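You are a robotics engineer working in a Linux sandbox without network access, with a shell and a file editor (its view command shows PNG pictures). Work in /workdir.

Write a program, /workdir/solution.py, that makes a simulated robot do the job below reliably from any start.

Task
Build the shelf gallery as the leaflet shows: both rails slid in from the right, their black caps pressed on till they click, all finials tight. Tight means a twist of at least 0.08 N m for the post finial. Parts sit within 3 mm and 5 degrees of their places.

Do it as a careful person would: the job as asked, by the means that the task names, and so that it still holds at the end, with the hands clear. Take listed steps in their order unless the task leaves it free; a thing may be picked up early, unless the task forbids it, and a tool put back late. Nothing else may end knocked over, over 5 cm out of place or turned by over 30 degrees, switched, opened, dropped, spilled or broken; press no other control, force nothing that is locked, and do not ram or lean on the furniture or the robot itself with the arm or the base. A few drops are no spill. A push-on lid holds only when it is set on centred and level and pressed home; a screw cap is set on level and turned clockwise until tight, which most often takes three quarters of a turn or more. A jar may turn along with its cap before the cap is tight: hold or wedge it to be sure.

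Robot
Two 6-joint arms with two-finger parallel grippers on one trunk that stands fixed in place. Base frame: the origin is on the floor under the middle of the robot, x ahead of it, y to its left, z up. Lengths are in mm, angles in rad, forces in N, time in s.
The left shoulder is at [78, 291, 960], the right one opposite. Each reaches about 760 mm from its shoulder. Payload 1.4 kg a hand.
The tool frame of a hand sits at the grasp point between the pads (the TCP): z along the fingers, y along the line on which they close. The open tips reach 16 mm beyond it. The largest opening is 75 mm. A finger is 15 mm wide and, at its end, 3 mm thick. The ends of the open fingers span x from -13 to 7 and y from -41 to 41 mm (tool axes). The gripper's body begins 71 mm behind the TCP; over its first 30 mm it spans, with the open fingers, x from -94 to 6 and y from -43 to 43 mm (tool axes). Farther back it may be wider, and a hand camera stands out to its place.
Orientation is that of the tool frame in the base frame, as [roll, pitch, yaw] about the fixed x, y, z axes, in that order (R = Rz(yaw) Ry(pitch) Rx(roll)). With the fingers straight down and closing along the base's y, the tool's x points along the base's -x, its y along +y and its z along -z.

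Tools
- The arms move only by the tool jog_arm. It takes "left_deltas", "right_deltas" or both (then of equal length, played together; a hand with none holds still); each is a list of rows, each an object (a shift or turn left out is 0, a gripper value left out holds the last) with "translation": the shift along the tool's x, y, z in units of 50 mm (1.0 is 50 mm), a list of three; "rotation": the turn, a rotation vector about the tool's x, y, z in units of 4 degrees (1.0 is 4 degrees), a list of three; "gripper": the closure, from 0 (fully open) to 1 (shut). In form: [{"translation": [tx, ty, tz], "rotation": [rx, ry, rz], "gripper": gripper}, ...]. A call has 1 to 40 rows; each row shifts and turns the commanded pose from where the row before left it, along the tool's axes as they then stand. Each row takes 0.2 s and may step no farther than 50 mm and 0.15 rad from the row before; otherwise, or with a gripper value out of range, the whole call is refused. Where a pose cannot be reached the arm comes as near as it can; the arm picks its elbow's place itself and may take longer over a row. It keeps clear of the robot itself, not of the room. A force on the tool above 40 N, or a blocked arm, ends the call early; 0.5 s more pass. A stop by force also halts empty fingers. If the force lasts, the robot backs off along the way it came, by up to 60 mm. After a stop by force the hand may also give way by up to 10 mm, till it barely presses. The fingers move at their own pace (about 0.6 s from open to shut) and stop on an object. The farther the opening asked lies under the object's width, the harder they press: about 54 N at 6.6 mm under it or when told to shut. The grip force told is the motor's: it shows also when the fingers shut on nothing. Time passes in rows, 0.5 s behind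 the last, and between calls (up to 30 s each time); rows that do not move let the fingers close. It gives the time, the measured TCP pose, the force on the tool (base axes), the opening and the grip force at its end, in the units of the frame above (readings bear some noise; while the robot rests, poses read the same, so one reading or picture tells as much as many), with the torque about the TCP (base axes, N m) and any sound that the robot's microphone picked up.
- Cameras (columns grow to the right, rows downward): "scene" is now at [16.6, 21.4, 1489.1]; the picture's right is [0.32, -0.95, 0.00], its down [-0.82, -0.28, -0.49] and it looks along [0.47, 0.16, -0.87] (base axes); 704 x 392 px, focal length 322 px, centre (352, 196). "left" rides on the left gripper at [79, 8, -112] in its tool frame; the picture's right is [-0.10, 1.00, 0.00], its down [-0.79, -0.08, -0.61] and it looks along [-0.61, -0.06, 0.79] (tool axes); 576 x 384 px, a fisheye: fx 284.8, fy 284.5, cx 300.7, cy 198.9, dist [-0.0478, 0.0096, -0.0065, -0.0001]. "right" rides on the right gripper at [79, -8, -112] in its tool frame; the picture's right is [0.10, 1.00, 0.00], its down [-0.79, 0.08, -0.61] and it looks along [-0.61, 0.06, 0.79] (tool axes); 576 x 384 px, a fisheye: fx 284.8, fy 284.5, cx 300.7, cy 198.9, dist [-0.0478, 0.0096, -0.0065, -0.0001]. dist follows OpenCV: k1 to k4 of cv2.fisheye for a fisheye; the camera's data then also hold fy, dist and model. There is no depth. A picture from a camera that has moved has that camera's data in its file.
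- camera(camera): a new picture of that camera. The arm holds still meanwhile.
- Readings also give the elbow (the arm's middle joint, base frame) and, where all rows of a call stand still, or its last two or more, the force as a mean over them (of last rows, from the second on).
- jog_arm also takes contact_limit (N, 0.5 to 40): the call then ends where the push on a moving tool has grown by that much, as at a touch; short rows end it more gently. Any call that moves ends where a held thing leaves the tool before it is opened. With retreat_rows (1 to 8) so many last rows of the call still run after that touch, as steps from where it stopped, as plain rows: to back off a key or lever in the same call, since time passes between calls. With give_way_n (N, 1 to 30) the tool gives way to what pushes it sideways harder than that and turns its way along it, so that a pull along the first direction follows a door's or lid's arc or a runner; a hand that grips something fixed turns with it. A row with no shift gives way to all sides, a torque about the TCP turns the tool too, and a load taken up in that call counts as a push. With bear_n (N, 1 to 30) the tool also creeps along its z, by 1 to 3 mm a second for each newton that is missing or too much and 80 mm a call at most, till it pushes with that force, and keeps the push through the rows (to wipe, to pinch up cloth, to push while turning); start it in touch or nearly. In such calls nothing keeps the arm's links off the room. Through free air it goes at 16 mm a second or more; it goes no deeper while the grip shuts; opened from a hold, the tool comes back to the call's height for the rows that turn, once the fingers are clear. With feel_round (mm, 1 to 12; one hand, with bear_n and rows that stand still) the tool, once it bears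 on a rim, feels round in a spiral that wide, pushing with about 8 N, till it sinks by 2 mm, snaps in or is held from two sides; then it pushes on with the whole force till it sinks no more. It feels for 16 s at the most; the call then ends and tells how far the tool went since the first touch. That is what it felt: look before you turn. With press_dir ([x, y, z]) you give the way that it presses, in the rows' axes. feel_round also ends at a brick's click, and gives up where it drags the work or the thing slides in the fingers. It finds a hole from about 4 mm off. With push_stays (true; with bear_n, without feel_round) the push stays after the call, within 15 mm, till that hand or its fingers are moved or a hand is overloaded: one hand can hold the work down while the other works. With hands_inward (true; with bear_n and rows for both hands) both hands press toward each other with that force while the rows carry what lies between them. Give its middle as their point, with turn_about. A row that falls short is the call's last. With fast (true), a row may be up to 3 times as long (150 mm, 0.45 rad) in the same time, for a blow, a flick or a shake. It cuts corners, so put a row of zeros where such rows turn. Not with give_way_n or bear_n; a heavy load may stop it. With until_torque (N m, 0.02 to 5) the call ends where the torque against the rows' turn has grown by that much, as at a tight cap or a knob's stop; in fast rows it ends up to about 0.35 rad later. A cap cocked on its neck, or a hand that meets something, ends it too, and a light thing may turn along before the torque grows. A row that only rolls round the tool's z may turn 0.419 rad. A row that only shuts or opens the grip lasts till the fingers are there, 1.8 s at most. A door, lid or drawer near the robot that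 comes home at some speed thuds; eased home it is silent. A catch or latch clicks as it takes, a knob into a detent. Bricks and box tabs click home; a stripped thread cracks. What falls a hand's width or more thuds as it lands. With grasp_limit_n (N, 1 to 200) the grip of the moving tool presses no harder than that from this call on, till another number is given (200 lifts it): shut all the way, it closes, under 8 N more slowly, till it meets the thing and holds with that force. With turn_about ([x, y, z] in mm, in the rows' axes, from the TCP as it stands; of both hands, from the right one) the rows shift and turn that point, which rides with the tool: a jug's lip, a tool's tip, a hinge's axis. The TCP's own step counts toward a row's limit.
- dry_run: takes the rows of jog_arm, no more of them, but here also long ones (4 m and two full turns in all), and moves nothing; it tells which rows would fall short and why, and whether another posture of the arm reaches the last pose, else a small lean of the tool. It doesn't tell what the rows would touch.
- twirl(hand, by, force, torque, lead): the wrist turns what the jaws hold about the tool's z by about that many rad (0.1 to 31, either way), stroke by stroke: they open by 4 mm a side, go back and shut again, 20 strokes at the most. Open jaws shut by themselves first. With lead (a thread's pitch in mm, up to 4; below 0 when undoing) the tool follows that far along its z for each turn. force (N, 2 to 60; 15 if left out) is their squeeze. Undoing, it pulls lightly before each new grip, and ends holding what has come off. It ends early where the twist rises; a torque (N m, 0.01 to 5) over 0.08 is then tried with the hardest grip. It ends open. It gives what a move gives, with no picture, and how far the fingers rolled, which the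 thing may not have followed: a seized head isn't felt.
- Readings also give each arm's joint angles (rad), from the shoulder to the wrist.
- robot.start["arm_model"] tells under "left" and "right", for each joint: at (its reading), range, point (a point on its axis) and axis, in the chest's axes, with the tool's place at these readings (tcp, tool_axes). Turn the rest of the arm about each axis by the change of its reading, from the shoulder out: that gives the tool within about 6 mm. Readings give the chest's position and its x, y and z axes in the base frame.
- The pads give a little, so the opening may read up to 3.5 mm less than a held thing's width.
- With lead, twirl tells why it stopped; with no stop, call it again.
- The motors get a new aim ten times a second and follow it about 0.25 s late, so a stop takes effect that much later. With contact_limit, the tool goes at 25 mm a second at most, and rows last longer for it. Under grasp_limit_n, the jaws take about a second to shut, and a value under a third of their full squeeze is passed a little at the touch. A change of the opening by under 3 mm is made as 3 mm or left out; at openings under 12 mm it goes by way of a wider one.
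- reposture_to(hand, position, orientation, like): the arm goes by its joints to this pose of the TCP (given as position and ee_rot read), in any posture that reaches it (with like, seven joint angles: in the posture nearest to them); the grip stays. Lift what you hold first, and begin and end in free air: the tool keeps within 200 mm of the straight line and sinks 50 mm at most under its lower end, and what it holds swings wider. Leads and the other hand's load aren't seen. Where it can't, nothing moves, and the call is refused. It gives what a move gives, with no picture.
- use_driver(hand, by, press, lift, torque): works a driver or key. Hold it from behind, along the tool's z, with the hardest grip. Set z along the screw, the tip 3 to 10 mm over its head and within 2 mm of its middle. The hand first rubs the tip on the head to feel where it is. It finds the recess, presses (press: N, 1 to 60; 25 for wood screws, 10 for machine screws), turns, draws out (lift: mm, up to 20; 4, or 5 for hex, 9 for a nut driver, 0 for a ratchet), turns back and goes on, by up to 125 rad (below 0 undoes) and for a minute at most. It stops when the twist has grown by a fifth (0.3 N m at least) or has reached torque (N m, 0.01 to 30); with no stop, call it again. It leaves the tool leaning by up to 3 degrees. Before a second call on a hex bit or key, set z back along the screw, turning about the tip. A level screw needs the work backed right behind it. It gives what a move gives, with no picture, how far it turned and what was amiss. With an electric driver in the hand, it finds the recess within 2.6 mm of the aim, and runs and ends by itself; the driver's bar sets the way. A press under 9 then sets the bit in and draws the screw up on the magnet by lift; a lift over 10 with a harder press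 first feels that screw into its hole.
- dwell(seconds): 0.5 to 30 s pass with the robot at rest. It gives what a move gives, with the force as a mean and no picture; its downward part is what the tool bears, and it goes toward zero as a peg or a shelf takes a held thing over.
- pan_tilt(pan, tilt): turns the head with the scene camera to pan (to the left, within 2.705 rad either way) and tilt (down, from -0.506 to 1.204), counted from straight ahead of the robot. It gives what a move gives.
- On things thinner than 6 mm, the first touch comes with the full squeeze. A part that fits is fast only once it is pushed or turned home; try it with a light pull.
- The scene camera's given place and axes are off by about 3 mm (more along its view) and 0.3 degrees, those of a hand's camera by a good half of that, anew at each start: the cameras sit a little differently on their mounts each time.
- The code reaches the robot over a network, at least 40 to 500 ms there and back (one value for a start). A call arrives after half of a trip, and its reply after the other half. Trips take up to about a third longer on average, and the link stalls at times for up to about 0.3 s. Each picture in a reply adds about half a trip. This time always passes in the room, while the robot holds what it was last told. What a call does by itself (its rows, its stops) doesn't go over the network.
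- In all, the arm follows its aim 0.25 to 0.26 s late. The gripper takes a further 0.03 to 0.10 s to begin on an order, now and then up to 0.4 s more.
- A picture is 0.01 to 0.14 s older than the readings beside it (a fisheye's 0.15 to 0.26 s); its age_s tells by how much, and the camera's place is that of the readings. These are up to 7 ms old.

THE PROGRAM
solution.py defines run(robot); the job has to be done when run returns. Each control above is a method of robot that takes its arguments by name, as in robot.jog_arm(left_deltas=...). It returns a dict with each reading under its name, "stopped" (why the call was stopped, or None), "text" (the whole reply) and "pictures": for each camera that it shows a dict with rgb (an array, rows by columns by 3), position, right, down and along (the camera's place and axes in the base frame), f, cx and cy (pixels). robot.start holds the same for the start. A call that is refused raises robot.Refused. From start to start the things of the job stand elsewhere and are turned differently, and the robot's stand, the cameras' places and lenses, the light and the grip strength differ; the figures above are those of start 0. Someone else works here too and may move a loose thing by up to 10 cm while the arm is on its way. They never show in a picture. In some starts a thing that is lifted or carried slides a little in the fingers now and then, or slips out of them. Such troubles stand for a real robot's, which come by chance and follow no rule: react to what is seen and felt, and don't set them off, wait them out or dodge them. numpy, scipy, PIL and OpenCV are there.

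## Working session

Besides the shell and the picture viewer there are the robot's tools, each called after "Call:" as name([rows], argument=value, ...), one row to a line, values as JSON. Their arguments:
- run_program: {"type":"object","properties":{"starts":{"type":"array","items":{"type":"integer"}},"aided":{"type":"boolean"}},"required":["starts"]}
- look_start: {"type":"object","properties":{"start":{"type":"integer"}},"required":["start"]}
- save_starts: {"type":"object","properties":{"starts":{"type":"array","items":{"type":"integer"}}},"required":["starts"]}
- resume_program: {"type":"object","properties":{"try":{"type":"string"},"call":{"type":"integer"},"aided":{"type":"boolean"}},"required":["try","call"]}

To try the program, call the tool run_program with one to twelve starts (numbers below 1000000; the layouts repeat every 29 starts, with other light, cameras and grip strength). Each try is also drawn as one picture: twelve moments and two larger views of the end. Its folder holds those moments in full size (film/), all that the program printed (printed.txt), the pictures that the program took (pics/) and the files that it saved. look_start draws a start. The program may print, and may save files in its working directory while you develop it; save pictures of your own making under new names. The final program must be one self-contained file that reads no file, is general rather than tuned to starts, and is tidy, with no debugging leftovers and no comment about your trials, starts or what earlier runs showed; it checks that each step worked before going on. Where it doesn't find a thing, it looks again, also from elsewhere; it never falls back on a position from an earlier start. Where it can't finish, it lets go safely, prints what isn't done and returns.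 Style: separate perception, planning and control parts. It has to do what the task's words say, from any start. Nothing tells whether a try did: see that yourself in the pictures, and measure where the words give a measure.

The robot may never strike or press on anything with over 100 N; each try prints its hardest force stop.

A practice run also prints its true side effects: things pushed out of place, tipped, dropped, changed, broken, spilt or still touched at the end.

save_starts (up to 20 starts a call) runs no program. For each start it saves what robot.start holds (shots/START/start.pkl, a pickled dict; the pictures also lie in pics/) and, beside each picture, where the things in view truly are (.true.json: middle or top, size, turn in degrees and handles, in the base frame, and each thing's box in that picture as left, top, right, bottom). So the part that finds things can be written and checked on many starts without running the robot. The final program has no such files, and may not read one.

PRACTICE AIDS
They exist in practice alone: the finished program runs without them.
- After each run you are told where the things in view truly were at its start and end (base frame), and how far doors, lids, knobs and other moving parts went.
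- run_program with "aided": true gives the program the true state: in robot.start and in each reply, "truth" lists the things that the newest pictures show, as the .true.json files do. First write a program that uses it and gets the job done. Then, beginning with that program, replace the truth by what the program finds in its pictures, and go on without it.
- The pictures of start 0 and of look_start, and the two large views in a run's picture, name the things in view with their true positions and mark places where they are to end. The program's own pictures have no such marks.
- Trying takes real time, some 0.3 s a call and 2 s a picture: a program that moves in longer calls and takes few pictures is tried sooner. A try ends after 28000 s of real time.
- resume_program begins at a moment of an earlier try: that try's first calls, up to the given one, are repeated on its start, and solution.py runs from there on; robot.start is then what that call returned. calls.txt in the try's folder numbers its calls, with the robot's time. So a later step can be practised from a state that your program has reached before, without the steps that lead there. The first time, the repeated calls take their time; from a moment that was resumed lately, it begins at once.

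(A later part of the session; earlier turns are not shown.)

```bash
cd /workdir && cat src/room.py src/grasp.py
```

```text
# ----------------------------------------------------------------------------
# Planning: clearances, and routes between postures
# ----------------------------------------------------------------------------
def beads_along(*heights_and_radii):
    """Balls (x, y, z, radius) on a part's axis, which stand in for it in clearance checks."""
    return np.array([(0, 0, z, r) for z, r in heights_and_radii], float)


BEADS = {POST: beads_along((7, 7.5), (19, 14), *[(z, 11) for z in (31, 43, 55, 67, 79)], (91, 5)),
         FINIAL: beads_along((7, 11), (22.6, 9.2)),
         CAP: beads_along((7, 8), (17, 8)),
         RAIL: beads_along((4, 8), *[(z, 4.5) for z in np.arange(15, RAIL_LENGTH, 8)])}
FINGER_SOLIDS = FINGERS[1].solids + FINGER_ROOTS[1].solids
CAMERA_BODY = Solid([(x, y, z) for x, z in ((96, -100), (110, -118), (76, -145), (62, -126)) for y in (-30, 30)])
HAND_SOLIDS = [box((-94, 8), (-48, 48), (-125, -66)), box((-84, -4), (-40, 40), (-200, -125)),
               box((0, 80), (-22, 22), (-150, -112)), CAMERA_BODY]
HAND_SHAPE = Shape("black", HAND_SOLIDS)
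FINGER_PROBES = np.array([(x, y, z) for z, back, thick in ((16, -4.4, 3), (8, -9.5, 4), (0, -15, 5.4), (-11, -24.4, 7.2),
                                                           (-24, -31, 13), (-37, -38, 18), (-50, -60, 25))
                          for x in (7, back) for y in (0, thick)])
HAND_PROBES = np.vstack([s.corners for s in HAND_SOLIDS] +
                        [[(x, y, -66) for x in (-94, -60, -26, 8) for y in (-48, -16, 16, 48)]])
HAND_BEADS = vec((-65, 0, -95, 58), (-20, 0, -95, 58), (40, 0, -130, 30), (86, 0, -122, 38))
LINK_RADIUS = 50.0
ROBOT_BLOCKS = [(pose(p=vec(40, 0, 815)), vec(123, 453, 33)), (pose(p=vec(0, 0, 1200)), vec(50, 50, 360))] + \
               [(pose(p=base - 35 * UP), vec(52, 52, 80)) for base in ARM_BASE.values()]


def carried(T, points):
    """Points (k, 3) under each of the poses (n, 4, 4)."""
    return points @ T[..., :3, :3].swapaxes(-1, -2) + T[..., None, :3, 3]


def placed_beads(T, beads):
    points = carried(T, beads[:, :3])
    return np.concatenate([points, np.broadcast_to(beads[:, 3:], points.shape[:-1] + (1,))], -1)


def bead_gap(a, b):
    """Least distance between the balls a (n, k, 4) and the balls b (m, 4), for each n."""
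    square = (a[..., :3] ** 2).sum(-1)[..., None] + (b[:, :3] ** 2).sum(-1) - 2 * a[..., :3] @ b[:, :3].T
    return (np.sqrt(np.maximum(square, 0)) - a[..., 3:] - b[:, 3]).min((1, 2), initial=1e3)


def link_beads(side, q):
    """Balls along the forearm and the wrist, for postures (n, 6)."""
    def limb(length, angle):
        return length * np.column_stack([np.sin(angle) * np.cos(q[:, 0]), np.sin(angle) * np.sin(q[:, 0]), np.cos(angle)])
    elbow = ARM_BASE[side] + limb(SHOULDER_OUT, math.pi / 2 + 0 * q[:, 0]) + limb(UPPER_ARM, q[:, 1])
    wrist = elbow + limb(math.hypot(*FOREARM), q[:, 1] + q[:, 2] - math.atan2(FOREARM[2], FOREARM[0]))
    centre = wrist + limb(WRIST_DROP, q[:, 1:4].sum(1))
    points = np.stack([elbow + t * (wrist - elbow) for t in (0, 0.25, 0.5, 0.75, 1)] + [centre], 1)
    return np.concatenate([points, np.full(points.shape[:2] + (1,), LINK_RADIUS)], -1)


class Room:
    """What one arm has to keep clear of: things, clutter, the table, the robot and, if given, the other arm."""

    TIP_LEEWAY = 4.0

    def __init__(self, model, things, clutter, other=None):
        self.model, self.clutter = model, clutter
        self.blocks = list(ROBOT_BLOCKS)
        beads = [np.zeros((0, 4))]
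        for thing in things:
            if thing.kind in BEADS:
                beads.append(placed_beads(thing.pose, BEADS[thing.kind]))
            else:
                self.blocks += [(thing.pose @ pose(p=s.middle), np.ptp(s.corners, axis=0) / 2) for s in thing.shape.solids]
        self.other = np.zeros((0, 4))
        if other is not None:
            fingers = [(x, s * (other.gap / 2 + y), z, r) for s in (1, -1)
                       for x, y, z, r in ((0, 2, 8, 10), (-8, 3, -10, 18), (-20, 10, -42, 32))]
            self.other = np.vstack([placed_beads(other.pose, np.vstack([HAND_BEADS, fingers])),
                                    link_beads(other.side, other.q[None] + other.model.offsets)[0]])
        self.beads = np.vstack(beads + [self.other])

    def above_ground(self, points):
        """Distance of points from the table, the clutter, the fixtures and the robot's stand."""
        gap = points[..., 2] - self.clutter.height(points[..., :2])
        for T, half in self.blocks:
            out = np.abs(apply(inverse(T), points)) - half
            gap = np.minimum(gap, np.linalg.norm(np.maximum(out, 0), axis=-1) + np.minimum(out.max(-1), 0))
        return gap

    def hand_clearance(self, tools, gap):
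        """Room around the hand at tool poses (n, 4, 4); the fingertips count as a little farther off the ground."""
        probes = np.vstack([FINGER_PROBES * vec(1, s, 1) + vec(0, s * gap / 2, 0) for s in (1, -1)] + [HAND_PROBES])
        clear = (self.above_ground(carried(tools, probes)) + self.TIP_LEEWAY * (probes[:, 2] > 4)).min(1)
        at = tools[:, :3, 3]
        near = self.beads[np.linalg.norm(self.beads[:, :3] - np.clip(self.beads[:, :3], at.min(0), at.max(0)), axis=1) < 280]
        local = (near[:, :3] - at[:, None]) @ tools[:, :3, :3]
        folded = np.stack([local[..., 0], np.abs(local[..., 1]) - gap / 2, local[..., 2]], -1)
        distance = np.min([s.distance(folded) for s in FINGER_SOLIDS] + [s.distance(local) for s in HAND_SOLIDS], axis=0)
        return np.minimum(clear, (distance - near[:, 3]).min(1, initial=1e3))

    def part_clearance(self, kind, poses):
        beads = placed_beads(poses, BEADS[kind])
        return np.minimum((self.above_ground(beads[..., :3]) - beads[..., 3]).min(1), bead_gap(beads, self.beads))

    def link_clearance(self, q):
        return bead_gap(link_beads(self.model.side, q + self.model.offsets), self.other)

    def clearance(self, q, gap, held=None):
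        """Room around the arm and what it holds, at postures (n, 6)."""
        tools = np.array([self.model.tool(one, 0.0) for one in q])
        clear = np.minimum(self.hand_clearance(tools, gap), self.link_clearance(q))
        return clear if held is None else np.minimum(clear, self.part_clearance(held.kind, tools @ held.local))


JOINT_LEVERS = vec(450, 450, 350, 220, 160, 130)
TRAVEL_CLEARANCE = 25.0


def joint_steps(waypoints, step):
    out = [waypoints[0]]
    for a, b in zip(waypoints, waypoints[1:]):
        out += list(np.linspace(a, b, int(np.abs(b - a).max() / step) + 2)[1:])
    return np.array(out)


def postures_above(model, q):
    """Postures with the tool turned as at q, but higher and, where need be, nearer to the robot."""
    T = model.tool(q)
    found = []
    for rise in (25, 70, 130, 200):
        tools = np.array([shifted(T, rise * UP - back * heading(q[0])) for back in range(0, 200, 20)])
        postures = model.rough_joints(tools)
        found += list(postures[joint_margin(postures) > 0.04][:1])
    back = np.array([shifted(T, -d * T[:3, 2]) for d in (40, 100)])
    return found + [p for p in model.rough_joints(back) if joint_margin(p) > 0.04]


def hub_postures(model):
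    tools = [pose(tool_down(bearing + turn, 0.25), ARM_BASE[model.side] + 370 * heading(bearing) + 20 * UP)
             for bearing in np.radians(np.arange(-60, 61, 30)) for turn in (-1.3, 0, 1.3)]
    return [q for q in model.rough_joints(np.array(tools)) if joint_margin(q) > 0.04]


def plan_route(room, start, goal, gap, held=None):
    """Waypoints (postures) of a short way from start to goal that keeps clear, or None."""
    nodes = np.array([start, goal] + postures_above(room.model, start) + postures_above(room.model, goal) +
                     hub_postures(room.model))
    cost = np.linalg.norm((nodes[:, None] - nodes) * JOINT_LEVERS, axis=-1) + 30
    at_ends = room.clearance(nodes[:2], gap, held)
    checked = set()
    for _ in range(150):
        _, previous = dijkstra(cost, indices=0, return_predecessors=True)
        if previous[1] < 0:
            break
        chain = [1]
        while chain[0] != 0:
            chain.insert(0, previous[chain[0]])
        for edge in zip(chain, chain[1:]):
            if edge not in checked:
                path = joint_steps(nodes[list(edge)], 0.025)
                from_ends = np.linalg.norm((path[:, None] - nodes[:2]) * JOINT_LEVERS, axis=-1)
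                needed = np.minimum((at_ends - 2.5 + 0.08 * from_ends).min(1), TRAVEL_CLEARANCE)
                if (room.clearance(path, gap, held) < needed).any():
                    cost[edge] = np.inf
                    break
                checked.add(edge)
        else:
            return list(nodes[chain[1:]])
    return None


def plan_lookout(room, present, points, bodies, unlike=None):
    """A tool pose from which the camera sees points past the bodies; best near, and across the sight `unlike`."""
    model, focus = room.model, points.mean(0)
    bearing = math.atan2(*(focus - ARM_BASE[model.side])[1::-1])
    tools = [present]
    for turn, lean, aside in itertools.product(range(-100, 101, 20), (0, 15, 30, 45, 60), (-0.5, 0, 0.5)):
        R = tool_down(bearing + math.radians(turn), math.radians(lean))
        tools += [pose(R, focus - R @ (model.mount[:3, 3] + reach * unit(vec(-0.27, aside, 1))))
                  for reach in (170, 210, 260, 320, 400)]
    tools = np.array(tools)
    q = model.rough_joints(tools)
    seen = (focus - tools[:, :3, 3])[:, None] @ tools[:, :3, :3] - model.mount[:3, 3]
    ahead, aside = (seen[:, 0, k] / seen[:, 0, 2] for k in (0, 1))
    usable = (joint_margin(q) > 0.08) & (seen[:, 0, 2] > 0) & (np.abs(ahead + 0.27) < 0.17) & (np.abs(aside) < 0.7)
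    tools, q, kept = tools[usable], q[usable], np.flatnonzero(usable) == 0
    eyes = (tools @ model.mount)[:, :3, 3]
    reach = np.linalg.norm(focus - eyes, axis=1)
    cost = reach / 120 + np.abs(aside[usable]) - 0.8 * kept
    if unlike is not None:
        cost += 3 * (((focus - eyes) @ unlike) / reach) ** 2
    cost[np.minimum(room.hand_clearance(tools, 75.0), room.link_clearance(q)) < 30] = np.inf
    best = np.inf, None
    for k in np.argsort(cost):
        if cost[k] >= best[0]:
            break
        hidden = first_hit([(shape, shifted(T, -eyes[k])) for shape, T in bodies], points - eyes[k], 1.0)[0] < 1
        if cost[k] + 6 * hidden.mean() < best[0]:
            best = cost[k] + 6 * hidden.mean(), tools[k]
    return best[1]


# ----------------------------------------------------------------------------
# Planning: grasps, and chains of grasps that bring a part to its place
# ----------------------------------------------------------------------------
class Grasps:
    """Tool poses in a part's frame: for each grasp, its copies under the part's symmetry."""

    def __init__(self, entries, spins):
        self.spins = np.radians(spins)
        self.tools = np.array([pose(rot_z(a)) for a in self.spins]) @ np.array([entry[0] for entry in entries])[:, None]
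        self.widths, self.costs = (np.array([entry[k] for entry in entries]) for k in (1, 2))


def across(height, pitch, depth, spin=0):
    """The fingers close across the axis at `height`, with that point `depth` beyond the TCP."""
    return pose(tool_down(math.radians(spin), math.radians(pitch)), UP * height) @ pose(p=-UP * depth)


def end_to_end(middle, depth, flip):
    return pose(tool_axes(vec(1, 0, 0), UP * flip), vec(-depth, 0, middle))


ALL_ROUND = range(0, 360, 8)
GRASPS = {
    POST: Grasps([(across(height, pitch, depth, spin), POST_WIDTH, cost) for spin in (0, 90) for pitch in range(-84, 85, 6)
                  for height, depth, cost in ((64, 0, 0.0), (76, 0, 0.3), (66, 8, 0.6), (80, 10, 2.0))], (0, 180)),
    FINIAL: Grasps([(across(8, pitch, depth), 20.4, cost) for pitch in range(-150, 151, 6)
                    for depth, cost in ((5, 0.0), (9.5, 0.5))] +
                   [(end_to_end(16, 9, flip), 31.8, 2.0) for flip in (1, -1)], ALL_ROUND),
    CAP: Grasps([(across(14, pitch, depth), 15.2, cost) for pitch in range(-174, 181, 6)
                 for depth, cost in ((6, 0.0), (10, 0.5))] +
                [(end_to_end(12, 10, flip), CAP_LENGTH, 2.0) for flip in (1, -1)], ALL_ROUND),
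    RAIL: Grasps([(across(height, side * pitch, depth), 7.8, cost + extra) for side in (1, -1) for pitch in range(48, 133, 7)
                  for height, cost in ((176, 0.0), (146, 1.0), (206, 1.5)) for depth, extra in ((5, 0.0), (11, 1.0))],
                 ALL_ROUND)}
FINGER_ROOM = 16.0
APPROACH = 35.0
HOP_COST = 4.0


def with_approach(tools):
    """Tool poses (..., 4, 4), those from which the fingers close in on them, and those a little above."""
    back, above = tools.copy(), tools.copy()
    back[..., :3, 3] -= APPROACH * tools[..., :3, 2]
    above[..., 2, 3] += 20
    return [tools, back, above]


def rate_tools(room, stages, gap):
    """Cost of taking the tool through stages (each n poses); inf where it can't be done."""
    margin = np.min([joint_margin(room.model.rough_joints(tools)) for tools in stages], axis=0)
    cost = np.full(len(margin), np.inf)
    index, clear = np.flatnonzero(margin > 0.025), np.inf
    for tools in stages:
        if len(index):
            clear = np.minimum(clear, room.hand_clearance(tools[index], gap))
            index, clear = index[clear > 3], clear[clear > 3]
    if len(index):
        axes = stages[0][index, :3, :3]
        cost[index] = (4 * ramp(margin[index], 0.3, 0) ** 2 + 4 * ramp(clear, 12, 3) ** 2 +
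                       1.5 * (1 + axes[:, 2, 2]) + 4 * axes[:, 2, 1] ** 2)
    return cost


def rate_grasps(room, grasps, poses, stages=with_approach):
    """Cost of each grasp's copies, for a part that passes through the poses."""
    cost = np.full(grasps.tools.shape[:2], np.inf)
    tools = poses[0] @ grasps.tools
    for width in np.unique(grasps.widths):
        mask = (grasps.widths == width)[:, None] & (tools[..., 2, 2] < -0.1)
        passed = stages(tools[mask]) + [T @ grasps.tools[mask] for T in poses[1:]]
        cost[mask] = rate_tools(room, passed, width + FINGER_ROOM)
    return cost


class Hop:
    """One arm takes a part with the tool at `grasp` in the part's frame, and brings the part to `target`."""

    def __init__(self, side, grasp, width, target, stance, cost):
        self.side, self.grasp, self.width, self.target, self.stance, self.cost = side, grasp, width, target, stance, cost


def plan_hop(rooms, thing, goal_costs, resting_places):
    """The first hop of the cheapest chain to the goal, or None.

    `goal_costs` holds each arm's costs of the grasps there; `resting_places()` yields (pose, stance) pairs."""
    grasps = GRASPS[thing.kind]
    here = {side: rate_grasps(room, grasps, [thing.pose]) for side, room in rooms.items()}
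    nowhere = np.full(grasps.tools.shape[:2], np.inf)
    places = [(thing.pose, thing.stance), (None, None)]
    costs = [[here[side].min(1) for side in rooms], [goal_costs.get(side, nowhere).min(1) for side in rooms]]
    if np.min(np.sum(costs, axis=0) + grasps.costs) > 1.5 * HOP_COST:
        for T, stance in resting_places():
            places.append((T, stance))
            costs.append([rate_grasps(room, grasps, [T]).min(1) for room in rooms.values()])
    costs = np.array(costs) + grasps.costs / 2
    edges = np.array([(one + costs).min((1, 2)) for one in costs]) + HOP_COST
    edges[:, 2:] += [1.5 * (stance.name == "upright" and thing.kind is POST) for _, stance in places[2:]]
    total, following = dijkstra(edges.T, indices=1, return_predecessors=True)
    if not np.isfinite(total[0]):
        return None
    arm, grasp = np.unravel_index((costs[0] + costs[following[0]]).argmin(), costs[0].shape)
    side = list(rooms)[arm]
    return Hop(side, grasps.tools[grasp, here[side][grasp].argmin()], grasps.widths[grasp], *places[following[0]], total[0])


STAGING_AIMS = [(370, 0), (330, 170), (330, -170), (450, 330), (450, -330)]


def resting_places(thing, things, clutter, area):
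    """Poses in which a part may be set down, free on the table or on the rail rest, near a few handy spots."""
    others = [t for t in things if t is not thing]
    room = Room(None, others, clutter)
    xy = np.stack(np.meshgrid(np.arange(max(area[0][0] + 55, 250), 620, 12.0), np.arange(-480, 480, 12.0)), -1).reshape(-1, 2)
    ground = ground_height([t for t in others if t.kind is RAIL_REST], xy)
    free = np.linalg.norm(xy[:, None] - room.beads[:, :2], axis=-1).min(1, initial=100.0)
    for radius in (90, 75, 60, 45, 30, 15):
        around = xy[:, None] + ring(radius, 0, 16)[:, :2]
        uneven = np.maximum(ground_height(others, around), clutter.height(around)) != ground[:, None]
        free[uneven.any(1)] = np.minimum(free, radius - 15)[uneven.any(1)]
    free[ground_height(others, xy) != ground] = 0
    for aim in STAGING_AIMS:
        k = (np.linalg.norm(xy - aim, axis=1) - 3 * np.minimum(free, 70) + 1e4 * (free < 25)).argmin()
        for stance in thing.kind.stances:
            for turn in np.radians(np.arange(0, 360, 30)) if stance.name == "lying" or thing.kind is POST else [0.0]:
                for local in stance.poses[:2 if thing.kind is POST and stance.name == "lying" else 1]:
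                    T = pose(rot_z(turn), vec(*xy[k], ground[k])) @ local
                    if not stance.on_table and room.part_clearance(thing.kind, shifted(T, 12 * UP)[None])[0] > 6:
                        yield T, stance


def plan_standoff(room, T, gap):
    """A pose straight back from the tool pose T, if possible with the fingers well clear of everything."""
    tools = np.array([shifted(T, -d * T[:3, 2]) for d in np.arange(APPROACH - 10, 101, 10)])
    clear = np.where(joint_margin(room.model.rough_joints(tools)) > 0.03, room.hand_clearance(tools, gap), -1e3)
    return tools[np.minimum(clear, TRAVEL_CLEARANCE).argmax()]


FINGERTIPS = np.array([(x, y, 16.0) for x in (-4.4, 6.5) for y in (-3, 3)])


def give_under(model, tools, point, force):
    """How far (rad) the softest joint gives when the tool exerts a force at a point."""
    gives = []
    for q in model.rough_joints(tools):
        _, origins, axes = arm_chain(model.side, q + model.offsets)
        gives.append(np.abs((np.cross(axes, point - origins) @ force / 1000) / JOINT_STIFFNESS).max())
    return np.array(gives)


def plan_prod(room, points, way, force):
    """Tool poses with the shut fingertips behind each of the points, to push along `way`, or None."""
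    axes = np.array([tool_down(math.radians(yaw), math.radians(lean)) @ rot_z(math.radians(spin))
                     for yaw in range(0, 360, 12) for lean in range(0, 76, 12) for spin in range(0, 360, 45)])
    axes = axes[axes[:, :, 2] @ way > -0.1]
    tips = FINGERTIPS @ axes.swapaxes(1, 2)
    reach = tips.mean(1) + np.outer((tips @ way).max(1) - tips.mean(1) @ way, way)
    stages = [np.array([pose(R, point - r) for R, r in zip(axes, reach)]) for point in points]
    cost = rate_tools(room, stages + with_approach(stages[0])[1:], 0.0)
    usable = np.isfinite(cost)
    cost[usable] += 25 * give_under(room.model, stages[-1][usable], points[-1], force * way) - 2 * axes[usable, :, 2] @ way
    return [tools[cost.argmin()] for tools in stages] if usable.any() else None
```

```bash
cd /workdir && cat src/scene.py src/calib.py
```

```text
# ----------------------------------------------------------------------------
# Perception: the things on the table, and refining their poses from views
# ----------------------------------------------------------------------------
class Stance:
    """A way in which a part rests. Cut at `level` over the ground it shows a length by width footprint;
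    `poses` are those that the part may have with that footprint on the origin and along x."""

    def __init__(self, name, level, footprint, poses, on_table=False):
        self.name, self.level, self.footprint, self.poses, self.on_table = name, level, footprint, poses, on_table


def upright(*turns):
    return [pose(rot_z(math.radians(a))) for a in turns]


def lying(middle, height, droop, turns=(0, 180), spins=(0,)):
    """Poses on the side, with the point `middle` of the axis at `height` and the far end `droop` degrees down."""
    axes = [rot_z(math.radians(a)) @ rot_y(math.radians(90 + droop)) @ rot_z(math.radians(b))
            for a in turns for b in spins]
    return [pose(R, UP * height - R[:, 2] * middle) for R in axes]


class Kind:
    """`top` is the height of the face on which parts may rest, for kinds that have one."""

    def __init__(self, name, shape, count, stances, top=None):
        self.name, self.shape, self.count, self.stances, self.top = name, shape, count, stances, top


BOARD = Kind("board", BOARD_SHAPE, 1, [Stance("flat", 22, (400, 140), upright(0, 180), True)], BOARD_TOP)
HOLDER = Kind("post holder", HOLDER_SHAPE, 1, [Stance("flat", 22, (130, 110), upright(0, 90), True)], 24.0)
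RAIL_REST = Kind("rail rest", RAIL_REST_SHAPE, 1, [Stance("flat", 8, (220, 90), upright(0), True)], 6.0)
CAP_REST = Kind("cap rest", CAP_REST_SHAPE, 1, [Stance("flat", 8, (90, 40), upright(0), True)], 8.4)
RAIL = Kind("rail", RAIL_SHAPE, 2, [Stance("racked", 20, (360, 8), lying(RAIL_LENGTH / 2, 20, 0), True),
                                    Stance("lying", 6, (360, 8), lying(RAIL_LENGTH / 2, 6, 0.6))])
POST = Kind("post", POST_SHAPE, 5, [Stance("upright", 60, (20, 20), upright(0, 30, 60, 90, 120, 150)),
                                    Stance("lying", 12, (88, 20), lying(46, 10.6, 2.9, spins=(0, 90)))])
FINIAL = Kind("finial", FINIAL_SHAPE, 5, [Stance("lying", 10, (32, 20), lying(16, 10, 5.5, range(0, 360, 45))),
                                          Stance("upright", 12, (22, 22), upright(0))])
CAP = Kind("cap", CAP_SHAPE, 2, [Stance("lying", 8, (24, 15), lying(12, 7.6, 0, range(0, 360, 45))),
                                 Stance("upright", 12, (16, 16), upright(0))])


class Thing:
    """A part or fixture. It rests in a stance, or rides with its `parent`: the board, or an arm."""

    def __init__(self, kind, T, stance=None):
        self.kind, self.shape, self.stance = kind, kind.shape, stance
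        self.parent, self.local = None, T

    @property
    def pose(self):
        return self.local if self.parent is None else self.parent.pose @ self.local

    @pose.setter
    def pose(self, T):
        self.local = T if self.parent is None else inverse(self.parent.pose) @ T

    @property
    def middle(self):
        return apply(self.pose, self.shape.middle)

    def attach(self, parent):
        T = self.pose
        self.parent = parent
        self.pose = T


class Freedom:
    """How far a thing may be from its believed pose: spreads of shift (mm) and turn (degrees) in a pivot frame."""

    def __init__(self, thing, shift, turn, pivot=None):
        self.thing, self.spread = thing, np.concatenate([shift, np.radians(turn)])
        self.pivot = pose(p=thing.middle) if pivot is None else pivot


class Survey:
    """The poses of some things that fit a few views best. `commit` takes them over."""

    CAMERA_SPREAD = vec(0.7, 0.7, 0.7, 0.003, 0.003, 0.003)

    def __init__(self, views, freedoms, things, reaches=(8, 4, 2.5), spacing=4.0):
        self.views, self.freedoms = views, freedoms
        self.believed = {thing: thing.pose for thing in list(things) + [f.thing for f in freedoms]}
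        self.slots = {f.thing: k for k, f in enumerate(freedoms)}
        self.moving = [t for t in self.believed if t in self.slots or t.parent in self.slots]
        self.pairs = [(k, thing) for k, view in enumerate(views) for thing in self.moving if view.may_show(thing)]
        sightings = [Sighting(views[k].picture, thing.shape, lambda x, k=k, t=thing: self._seen(k, t, x),
                              lambda x, k=k, t=thing: self._others(k, t, x)) for k, thing in self.pairs]
        cameras = [self.CAMERA_SPREAD * (1 if view.model is views[0].model else 3) for view in views[1:]]
        prior = np.concatenate([f.spread for f in freedoms] + cameras)
        self.fit = Fit(sightings, prior, reaches=reaches, spacing=spacing)

    def pose_of(self, thing, x=None):
        x = self.fit.x if x is None else x
        T = self.believed[thing]
        for mover in (thing, thing.parent):
            if mover in self.slots:
                k = self.slots[mover]
                pivot = self.freedoms[k].pivot
                T = pivot @ twist(x[6 * k:6 * k + 6]) @ inverse(pivot) @ T
        return T

    def _from_base(self, k, x):
        at = 6 * (len(self.freedoms) + k - 1)
        return self.views[k].from_base if k == 0 else twist(x[at:at + 6]) @ self.views[k].from_base

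    def _seen(self, k, thing, x):
        return self._from_base(k, x) @ self.pose_of(thing, x)

    def _others(self, k, thing, x):
        from_base = self._from_base(k, x)
        bodies = [(t.shape, self.pose_of(t, x)) for t in self.believed if t is not thing] + self.views[k].occluders
        return [(shape, from_base @ T) for shape, T in bodies]

    def support(self, thing):
        """The share of the thing's visible edges that the pictures bear out, and how many samples they make."""
        rows = [(s, e) for (_, t), s, e in zip(self.pairs, self.fit.support, self.fit.extent) if t is thing]
        support, extent = np.sum(rows, axis=0) if rows else (0.0, 0.0)
        return support / max(extent, 1e-6), extent

    def filling(self, thing):
        """The share of the thing's visible area that has its material's colour."""
        total, count = 0.0, 1e-6
        for k, view in enumerate(self.views):
            if (k, thing) in self.pairs:
                v, u = np.nonzero(silhouette(view.lens, [(thing.shape, self._seen(k, thing, self.fit.x))]))
                every = slice(None, None, len(u) // 400 + 1)
                uv = np.column_stack([u, v])[every][view.picture.blocked[v, u][every] == 0]
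                bodies = [(thing.shape, self._seen(k, thing, self.fit.x))] + self._others(k, thing, self.fit.x)
                uv = uv[first_hit(bodies, view.lens.rays(uv))[1] == 0]
                total += view.picture.looks_like(thing.shape.material)[uv[:, 1], uv[:, 0]].sum()
                count += len(uv)
        return total / count

    def confirms(self, thing, share=0.5, extent=12):
        found, length = self.support(thing)
        return found > share and length > extent

    def commit(self):
        poses = {thing: self.pose_of(thing) for thing in self.moving}
        for thing in sorted(poses, key=lambda t: t.parent is not None):
            thing.pose = poses[thing]


# ----------------------------------------------------------------------------
# Perception: finding things in overhead maps made from several views
# ----------------------------------------------------------------------------
SURE, LIKELY = 0.62, 0.45


class Overhead:
    """A grid over the table on which the views vote for materials."""

    def __init__(self, views, low, high, cell):
        self.views, self.cell = views, cell
        self.xy = np.stack(np.meshgrid(*[np.arange(a, b, cell) for a, b in zip(low, high)], indexing="ij"), -1)

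    def votes(self, material, z, explained=()):
        """From -1 to 1 per cell, for its point at height z; things in `explained` don't count."""
        points = np.dstack([self.xy, np.broadcast_to(z, self.xy.shape[:2])]).astype(np.float32)
        total, weight = 0.0, 0.02
        for view in self.views:
            clear = 1 - np.maximum(view.picture.blocked, view.mask_of(explained, view.from_base, 2))
            clear[[0, -1]], clear[:, [0, -1]] = 0, 0
            seen = apply(view.from_base.astype(np.float32), points)
            uv = view.lens.project(seen)
            w = read_along(clear, uv) * (seen[..., 2] > 0) * (300 / np.linalg.norm(seen, axis=-1).clip(200)) ** 2
            total = total + w * (2 * read_along(view.picture.looks_like(material), uv) - 1)
            weight = weight + w
        return (total / weight).astype(np.float32)

    def places(self, votes, length, width, most):
        """The best few (score, x, y, turn) for a footprint with the material inside and not around it."""
        rim = max(8.0, 0.12 * width)
        half = int((math.hypot(length, width) / 2 + rim) / self.cell) + 2
        x, y = np.indices((2 * half + 1,) * 2) * self.cell - half * self.cell
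        best, best_turn = np.full(votes.shape, -1.0), np.zeros(votes.shape)
        count = 1 if length == width else int(np.clip(math.pi * length / min(width, 40), 8, 120))
        for turn in np.arange(count) * math.pi / count:
            u, v = x * math.cos(turn) + y * math.sin(turn), y * math.cos(turn) - x * math.sin(turn)
            out = np.maximum(np.abs(u) - length / 2, np.abs(v) - width / 2)
            inside, around = ramp(out, 0, -self.cell), (out > 2) & (out < rim + 2)
            kernel = (0.6 * inside / inside.sum() - 0.4 * around / around.sum()).astype(np.float32)
            score = cv2.filter2D(votes, -1, kernel, borderType=cv2.BORDER_CONSTANT)
            best_turn[score > best], best = turn, np.maximum(best, score)
        found = []
        while len(found) < most and best.max() > 0.2:
            at = np.unravel_index(best.argmax(), best.shape)
            found.append((best[at], *self.xy[at], best_turn[at]))
            local = (self.xy - self.xy[at]) @ rot_z(best_turn[at])[:2, :2]
            best[(np.abs(local) < vec(length, width) * 0.7 + 4).all(-1)] = -1
        return found


def ground_height(things, xy):
    """Height of what lies under the points: the table, or the top of a fixture."""
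    z = np.full(np.shape(xy)[:-1], TABLE_Z)
    for thing in things:
        if thing.kind.top is not None:
            local = (xy - thing.pose[:2, 3]) @ thing.pose[:2, :2]
            z[(np.abs(local) < thing.shape.corners.max(0)[:2]).all(-1)] = TABLE_Z + thing.kind.top
    return z


def best_views(views, thing, count):
    """The views that show most of a thing, each from a different direction."""
    corners = apply(thing.pose, thing.shape.corners[::max(len(thing.shape.corners) // 16, 1)])
    worth = np.array([view.shows(corners).mean() / np.linalg.norm(view.camera[:3, 3] - thing.middle) for view in views])
    sights = np.array([unit(view.camera[:3, 3] - thing.middle) for view in views])
    chosen = []
    while len(chosen) < count and worth.max() > 0:
        k = worth.argmax()
        chosen.append(views[k])
        worth = worth * (1 - 0.5 * ramp(sights @ sights[k], 0.8, 1.0))
        worth[k] = 0
    return chosen


def try_place(views, things, kind, stance, place, slack):
    """The best-fitting thing of a kind at a place on the table, as a list of at most one (merit, thing)."""
    _, x, y, turn = place
    z = TABLE_Z if stance.on_table else float(ground_height(things, vec(x, y)))
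    swing = min(20.0, 600 * slack / stance.footprint[0])
    tilt = 0.3 if kind.top else 1.5
    best = None
    for local in stance.poses:
        thing = Thing(kind, pose(rot_z(turn), vec(x, y, z)) @ local, stance)
        chosen = best_views(views, thing, 4)
        if chosen:
            freedom = Freedom(thing, (5 * slack, 5 * slack, 1.5 * slack), (tilt * slack, tilt * slack, swing))
            survey = Survey(chosen, [freedom], things, (10 * slack, 6, 3.5, 2.5), 5.0)
            share, extent = survey.support(thing)
            if extent > 12 and (best is None or share > best[0]):
                best = share, thing, survey
    if best is None:
        return []
    share, thing, survey = best
    survey.commit()
    return [(share * min(survey.filling(thing) / 0.6, 1.0), thing)]


def find(views, things, kind, wanted, area, slack=1.0):
    """Up to `wanted` things of a kind that the views show in an area (two corners), besides the known `things`."""
    overhead = Overhead(views, *area, 2.0 if kind.top is None else 4.0)
    material, tried = kind.shape.material, []
    ground = ground_height(things, overhead.xy)

    def best(least):
        chosen = []
        for merit, thing in sorted(tried, key=lambda entry: -entry[0]):
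            if merit > least and not any(overlap(thing, other) for other in list(things) + chosen):
                chosen.append(thing)
        return chosen[:wanted]

    for stance in kind.stances:
        explained = [(t.shape, t.pose) for t in list(things) + best(SURE) if t.shape.material == material]
        votes = overhead.votes(material, stance.level + (TABLE_Z if stance.on_table else ground), explained)
        for place in overhead.places(votes, *stance.footprint, wanted - len(best(SURE)) + 3):
            tried += try_place(views, list(things) + best(SURE), kind, stance, place, slack)
            if len(best(SURE)) == wanted:
                return best(SURE)
    return best(LIKELY)


def board_guesses(views):
    """Rough poses of the board, either way round, from views of arms that aren't calibrated yet."""
    overhead = Overhead(views, (150, -500), (950, 700), 4.0)
    places = overhead.places(overhead.votes("board", TABLE_Z + BOARD_TOP), *BOARD.stances[0].footprint, 1)
    return [pose(rot_z(turn), vec(x, y, TABLE_Z)) @ local for _, x, y, turn in places for local in BOARD.stances[0].poses]


def table_area(views):
    """Two corners of the table top: the largest patch of its colour."""
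    overhead = Overhead(views, (100, -800), (1100, 1000), 8.0)
    votes = cv2.blur(overhead.votes("table", TABLE_Z), (3, 3))
    _, labels, stats, _ = cv2.connectedComponentsWithStats((votes > -0.2).astype(np.uint8) & (votes != 0))
    xy = overhead.xy[labels == 1 + stats[1:, cv2.CC_STAT_AREA].argmax()]
    return np.percentile(xy, 0.5, axis=0) - 15, np.percentile(xy, 99.5, axis=0) + 15


def overlap(a, b):
    """Whether two things claim the same room."""
    return min(b.shape.distance(apply(inverse(b.pose), a.middle)), a.shape.distance(apply(inverse(a.pose), b.middle))) < 1.0


class Clutter:
    """Height map of what stands on the table besides the kit. The leaflet leans away from the robot."""

    CELL, SLOPE, HIGHEST = 6.0, 1.4, 270.0

    def __init__(self, views, things, area):
        self.low = area[0] + 45
        overhead = Overhead(views, self.low, area[1] - 45, self.CELL)
        foreign = overhead.votes("table", TABLE_Z, [(t.shape, t.pose) for t in things]) < -0.6
        foreign = cv2.morphologyEx(foreign.astype(np.uint8), cv2.MORPH_OPEN, np.ones((9, 9), np.uint8))
        foreign[-1] = 1
        behind = np.maximum.accumulate(cv2.dilate(foreign, np.ones((5, 5), np.uint8)), axis=0)
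        self.heights = TABLE_Z + np.minimum(np.cumsum(behind, axis=0) * self.CELL * self.SLOPE, self.HIGHEST)

    def height(self, xy):
        cell = np.clip(((xy - self.low) / self.CELL).round().astype(int), 0, np.array(self.heights.shape) - 1)
        return self.heights[cell[..., 0], cell[..., 1]]


# ----------------------------------------------------------------------------
# Perception: where an arm truly is, and the views of its camera
# ----------------------------------------------------------------------------
class ArmModel:
    """Maps the joint angles that the motors read to the true poses of tool and camera.

    Its parameters are the joints' offsets, their sag under load, and small misplacements of base and tool."""

    MEAN = np.concatenate([np.zeros(6), np.radians([0, 0.08, -0.2, 0.6, 0.25, 0.7]), np.zeros(12)])
    SPREAD = np.concatenate([np.radians([1, 1.2, 2.5, 3, 1, 3]), np.radians([0.01, 0.05, 0.3, 0.3, 0.2, 0.3]),
                             [10, 5, 3, 0.003, 0.003, 0.003], [1.5, 1.2, 1.2, 0.002, 0.002, 0.002]])

    def __init__(self, side):
        self.side = side
        self.mount = CAMERA_MOUNT[side]
        self.calibrated = False
        self.set(self.MEAN)

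    def set(self, x):
        self.x = x.copy()
        self.offsets, self.sag = self.x[:6], self.x[6:12]
        at_base = pose(p=ARM_BASE[self.side])
        self.base, self.tip = at_base @ twist(x[12:18]) @ inverse(at_base), twist(x[18:24])

    def tool(self, q, load=None):
        load = gravity_load(self.side, q) if load is None else load
        return self.base @ forward(self.side, q + self.offsets + self.sag * load) @ self.tip

    def rough_joints(self, T):
        """Readings for true tool poses (..., 4, 4), leaving out the sag."""
        return solve_joints(self.side, inverse(self.base) @ T @ inverse(self.tip)) - self.offsets

    def joints(self, T):
        q = self.rough_joints(T)
        return q if np.isnan(q).any() else q - self.sag * gravity_load(self.side, q)


class View:
    """A picture of a hand camera, with the arm's state at that moment and the bodies of the other hand."""

    def __init__(self, raw, model, q, gap, table_tint=None, occluders=()):
        self.picture, self.occluders = Picture(raw, table_tint), list(occluders)
        self.lens, self.model, self.q, self.gap = self.picture.lens, model, q, gap
        self.load = gravity_load(model.side, q)
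        self.update()

    def update(self):
        """Takes over the arm model's present state."""
        self.tool = self.model.tool(self.q, self.load)
        self.camera = self.tool @ self.model.mount
        self.from_base, self.from_tool = inverse(self.camera), inverse(self.model.mount)
        self.hand_mask = self.picture.rim | self.mask_of(hand_bodies(self.model.side, self.gap), self.from_tool, 8)
        fingers = self.mask_of(finger_bodies(self.gap), self.from_tool, 3 if self.model.calibrated else 8)
        self.picture.blocked = (self.hand_mask | fingers).astype(np.float32)

    def shows(self, points):
        """Which of the points (base frame) lie in the free part of the picture."""
        seen = apply(self.from_base, points)
        uv = self.lens.project(seen)
        inside = (seen[:, 2] > 5) & (uv > 2).all(1) & (uv < vec(self.lens.width - 3, self.lens.height - 3)).all(1)
        return inside & (read_along(self.picture.blocked, uv[:, None])[:, 0] < 0.5)

    def may_show(self, thing):
        seen = apply(self.from_base, thing.middle)
        reach = np.linalg.norm(seen)
        return seen[2] + thing.shape.radius > 0.5 * reach and reach < 600 + thing.shape.radius

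    def mask_of(self, bodies, to_camera, grow):
        return silhouette(self.lens, [(shape, to_camera @ T) for shape, T in bodies], grow)


def fit_mount(model, views):
    """Finds the camera's place on the gripper from the outlines of the fingers."""
    nominal, sightings = CAMERA_MOUNT[model.side], []
    for view in views:
        view.picture.blocked = view.hand_mask.astype(np.float32)
        sightings += [Sighting(view.picture, shape, lambda x, T=T: inverse(nominal @ twist(x)) @ T, creases=False)
                      for shape, T in finger_bodies(view.gap)]
    fit = Fit(sightings, [1.2, 1.2, 2.2, 0.001, 0.001, 0.001], reaches=(10, 6, 4, 2.5))
    if fit.share > 0.4:
        model.mount = nominal @ twist(fit.x)
    for view in views:
        view.update()


def sight_board(view, board_pose, reaches=(30, 20, 10, 5, 3, 2.5)):
    """Fit of the camera's pose to the board in one view; its parameters turn and shift the camera."""
    place = Sighting(view.picture, BOARD_SHAPE, lambda x: inverse(view.camera @ twist(x)) @ board_pose)
    fit = Fit([place], [15, 15, 15, 0.08, 0.08, 0.08], reaches=reaches)
    fit.camera_on_board = inverse(board_pose) @ view.camera @ twist(fit.x)
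    return fit


def calibrate(board_pose, sighted):
    """Adjusts the arm models and the board's place on the table to (view, board fit) pairs.

    Returns the board's pose and each pair's misfit in standard deviations."""
    models = list({view.model.side: view.model for view, _ in sighted}.values())
    unmodelled = np.diag(vec(0.7, 0.7, 0.7, 0.0025, 0.0025, 0.0025) ** 2)
    whiten = [np.linalg.inv(np.linalg.cholesky(fit.covariance + unmodelled)) for _, fit in sighted]
    mean = np.concatenate([np.zeros(3)] + [m.MEAN for m in models])
    spread = np.concatenate([[50, 50, 0.2]] + [m.SPREAD for m in models])

    def board_at(z):
        x = z * spread
        return board_pose @ pose(rot_z(x[2]), vec(x[0], x[1], 0))

    def misfits(z):
        for model, x in zip(models, np.split((mean + z * spread)[3:], len(models))):
            model.set(x)
        board = board_at(z)
        cameras = [view.model.tool(view.q, view.load) @ view.model.mount for view, _ in sighted]
        return np.array([W @ untwist(inverse(board @ fit.camera_on_board) @ camera)
                         for W, camera, (_, fit) in zip(whiten, cameras, sighted)])

    z = (np.concatenate([np.zeros(3)] + [m.x for m in models]) - mean) / spread
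    for _ in range(4):
        now = misfits(z)
        slope = np.stack([(misfits(z + 1e-3 * e) - now) / 1e-3 for e in np.eye(len(z))], -1)
        weight = 1 / np.sqrt(1 + (now ** 2).mean(1) / 4)
        A, b = (slope * weight[:, None, None]).reshape(-1, len(z)), (now * weight[:, None]).ravel()
        z = z - np.linalg.solve(A.T @ A + np.eye(len(z)), A.T @ b + z)
    return board_at(z), np.sqrt((misfits(z) ** 2).mean(1))


def calibrate_on_board(views, guesses):
    """Calibrates the arms on the board, which lies near one of the guessed poses. Returns its pose, or None."""
    def sound(sighted):
        return [(view, fit) for view, fit in sighted if fit.share > 0.6 and fit.extent[0] > 60]

    rated = [(T, [(view, sight_board(view, T)) for view in views]) for T in guesses]
    board, sighted = max(rated, key=lambda entry: sum(fit.support[0] * fit.share for _, fit in entry[1]))
    for _ in range(2):
        if min(sum(view.model.side == side for view, _ in sound(sighted)) for side in ARM_BASE) < 3:
            return None
        board, _ = calibrate(board, sound(sighted))
        for view in views:
            view.update()
        sighted = [(view, sight_board(view, board, (8, 4, 2.5))) for view in views]
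    return board
```

Call:
run_program(starts=[27])

```text
start 27: the program ran to its end; ended at 351 s after 144 calls; force stops 0; side effects: none; picture: runs/014_start27/film.png
truly, at the start (base frame, mm): oak shelf board middle [470.0, 150.0, 742.0], turned -90.0 degrees; gallery post middle [254.0, 548.0, 778.0], turned -153.0 degrees; gallery post middle [354.0, 579.0, 778.0], turned -107.0 degrees; gallery post middle [541.0, 419.0, 778.0], turned 9.0 degrees; gallery post middle [335.0, 222.0, 778.0], turned 175.0 degrees; gallery post middle [426.0, 397.0, 778.0], turned -100.0 degrees; gallery rail middle [266.0, 11.0, 750.0], turned 175.0 degrees; gallery rail middle [316.0, 7.0, 750.0], turned 175.0 degrees; post finial middle [504.0, -99.0, 740.0], turned -90.0 degrees; post finial middle [529.0, -228.0, 740.0], turned 109.0 degrees; post finial middle [451.0, -314.0, 740.0], turned 143.0 degrees; post finial middle [539.0, -156.0, 740.0], turned -172.0 degrees; post finial middle [583.0, -298.0, 740.0], turned -3.0 degrees; rail end cap middle [290.0, 476.0, 746.0], turned 142.0 degrees; rail end cap middle [330.0, 445.0, 746.0], turned 142.0 degrees; end cap rest middle [311.0, 460.0, 735.0], turned -128.0 degrees
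truly, at the end (base frame, mm): oak shelf board middle [470.0, 150.0, 742.0], turned -90.0 degrees; gallery post middle [425.0, 70.0, 785.0], turned 90.0 degrees; gallery post middle [425.0, 230.0, 785.0], turned -89.0 degrees; gallery post middle [425.0, 310.0, 785.0], turned 90.0 degrees; gallery post middle [425.0, -10.0, 785.0], turned 90.0 degrees; gallery post middle [425.0, 150.0, 785.0], turned -90.0 degrees; gallery rail middle [266.0, 11.0, 750.0], turned 175.0 degrees; gallery rail middle [316.0, 7.0, 750.0], turned 175.0 degrees; post finial middle [504.0, -99.0, 740.0], turned -90.0 degrees; post finial middle [529.0, -228.0, 740.0], turned 109.0 degrees; post finial middle [451.0, -314.0, 740.0], turned 143.0 degrees; post finial middle [539.0, -156.0, 740.0], turned -172.0 degrees; post finial middle [583.0, -298.0, 740.0], turned -3.0 degrees; rail end cap middle [290.0, 476.0, 746.0], turned 142.0 degrees; rail end cap middle [330.0, 445.0, 746.0], turned 142.0 degrees; end cap rest middle [311.0, 460.0, 735.0], turned -128.0 degrees
checkpoint s0.pkl call 37
post 4
  [39] #1 take post 0.77/69 [ 0.4 -0.9 -0.9 -0.  -0.1  0.1] cams
  [49] #2 sight_held board 0.84/280 [ 1.7 -4.2  1.6 -0.2  0.  -0.1] post 0.54/112 [ 1.8 -0.7 -4.  -1.1 -1.1  0.4] cams 5.2
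post 3
  [60] #3 take post 0.75/59 [ 0.5 -0.1 -0.9  0.1 -0.1  0.3] cams
  [72] #4 sight_held board 0.87/403 [-0.7  1.4 -0.7  0.2  0.3  0.2] post 0.63/86 [ 0.7 -0.2 -5.9 -0.5  0.6 -0.2] cams 2.5
post 2
  [82] #5 take post 0.76/61 [ 0.4  0.8 -1.3 -0.  -0.3 -0.6] cams
  [93] #6 sight_held board 0.85/417 [-1.9  1.2  1.  -0.  -0.  -0.1] post 0.51/80 [ 0.7 -0.3 -1.5 -0.7  1.2 -0.1] cams 2.5
post 1
  [102] #7 take post 0.71/59 [ 1.2 -0.6 -0.2 -0.   0.1 -0.1] cams
  [115] #8 sight_held board 0.88/382 [ 0.2  0.7 -0.2 -0.  -0.  -0. ] post 0.57/126 [ 1.1 -0.3 -3.1 -0.5 -0.4 -0.1] cams 3.2
post 0
  [125] #9 take post 0.73/58 [ 2.  -0.4 -1.3 -0.6  0.  -1.2] cams
  [134] #10 sight_held board 0.89/305 [ 0.3  0.9 -0.   0.2 -0.   0. ] post 0.58/110 [ 1.1 -0.4 -2.4 -0.   0.2 -0.1] cams 2.8
checkpoint s1.pkl call 144
```

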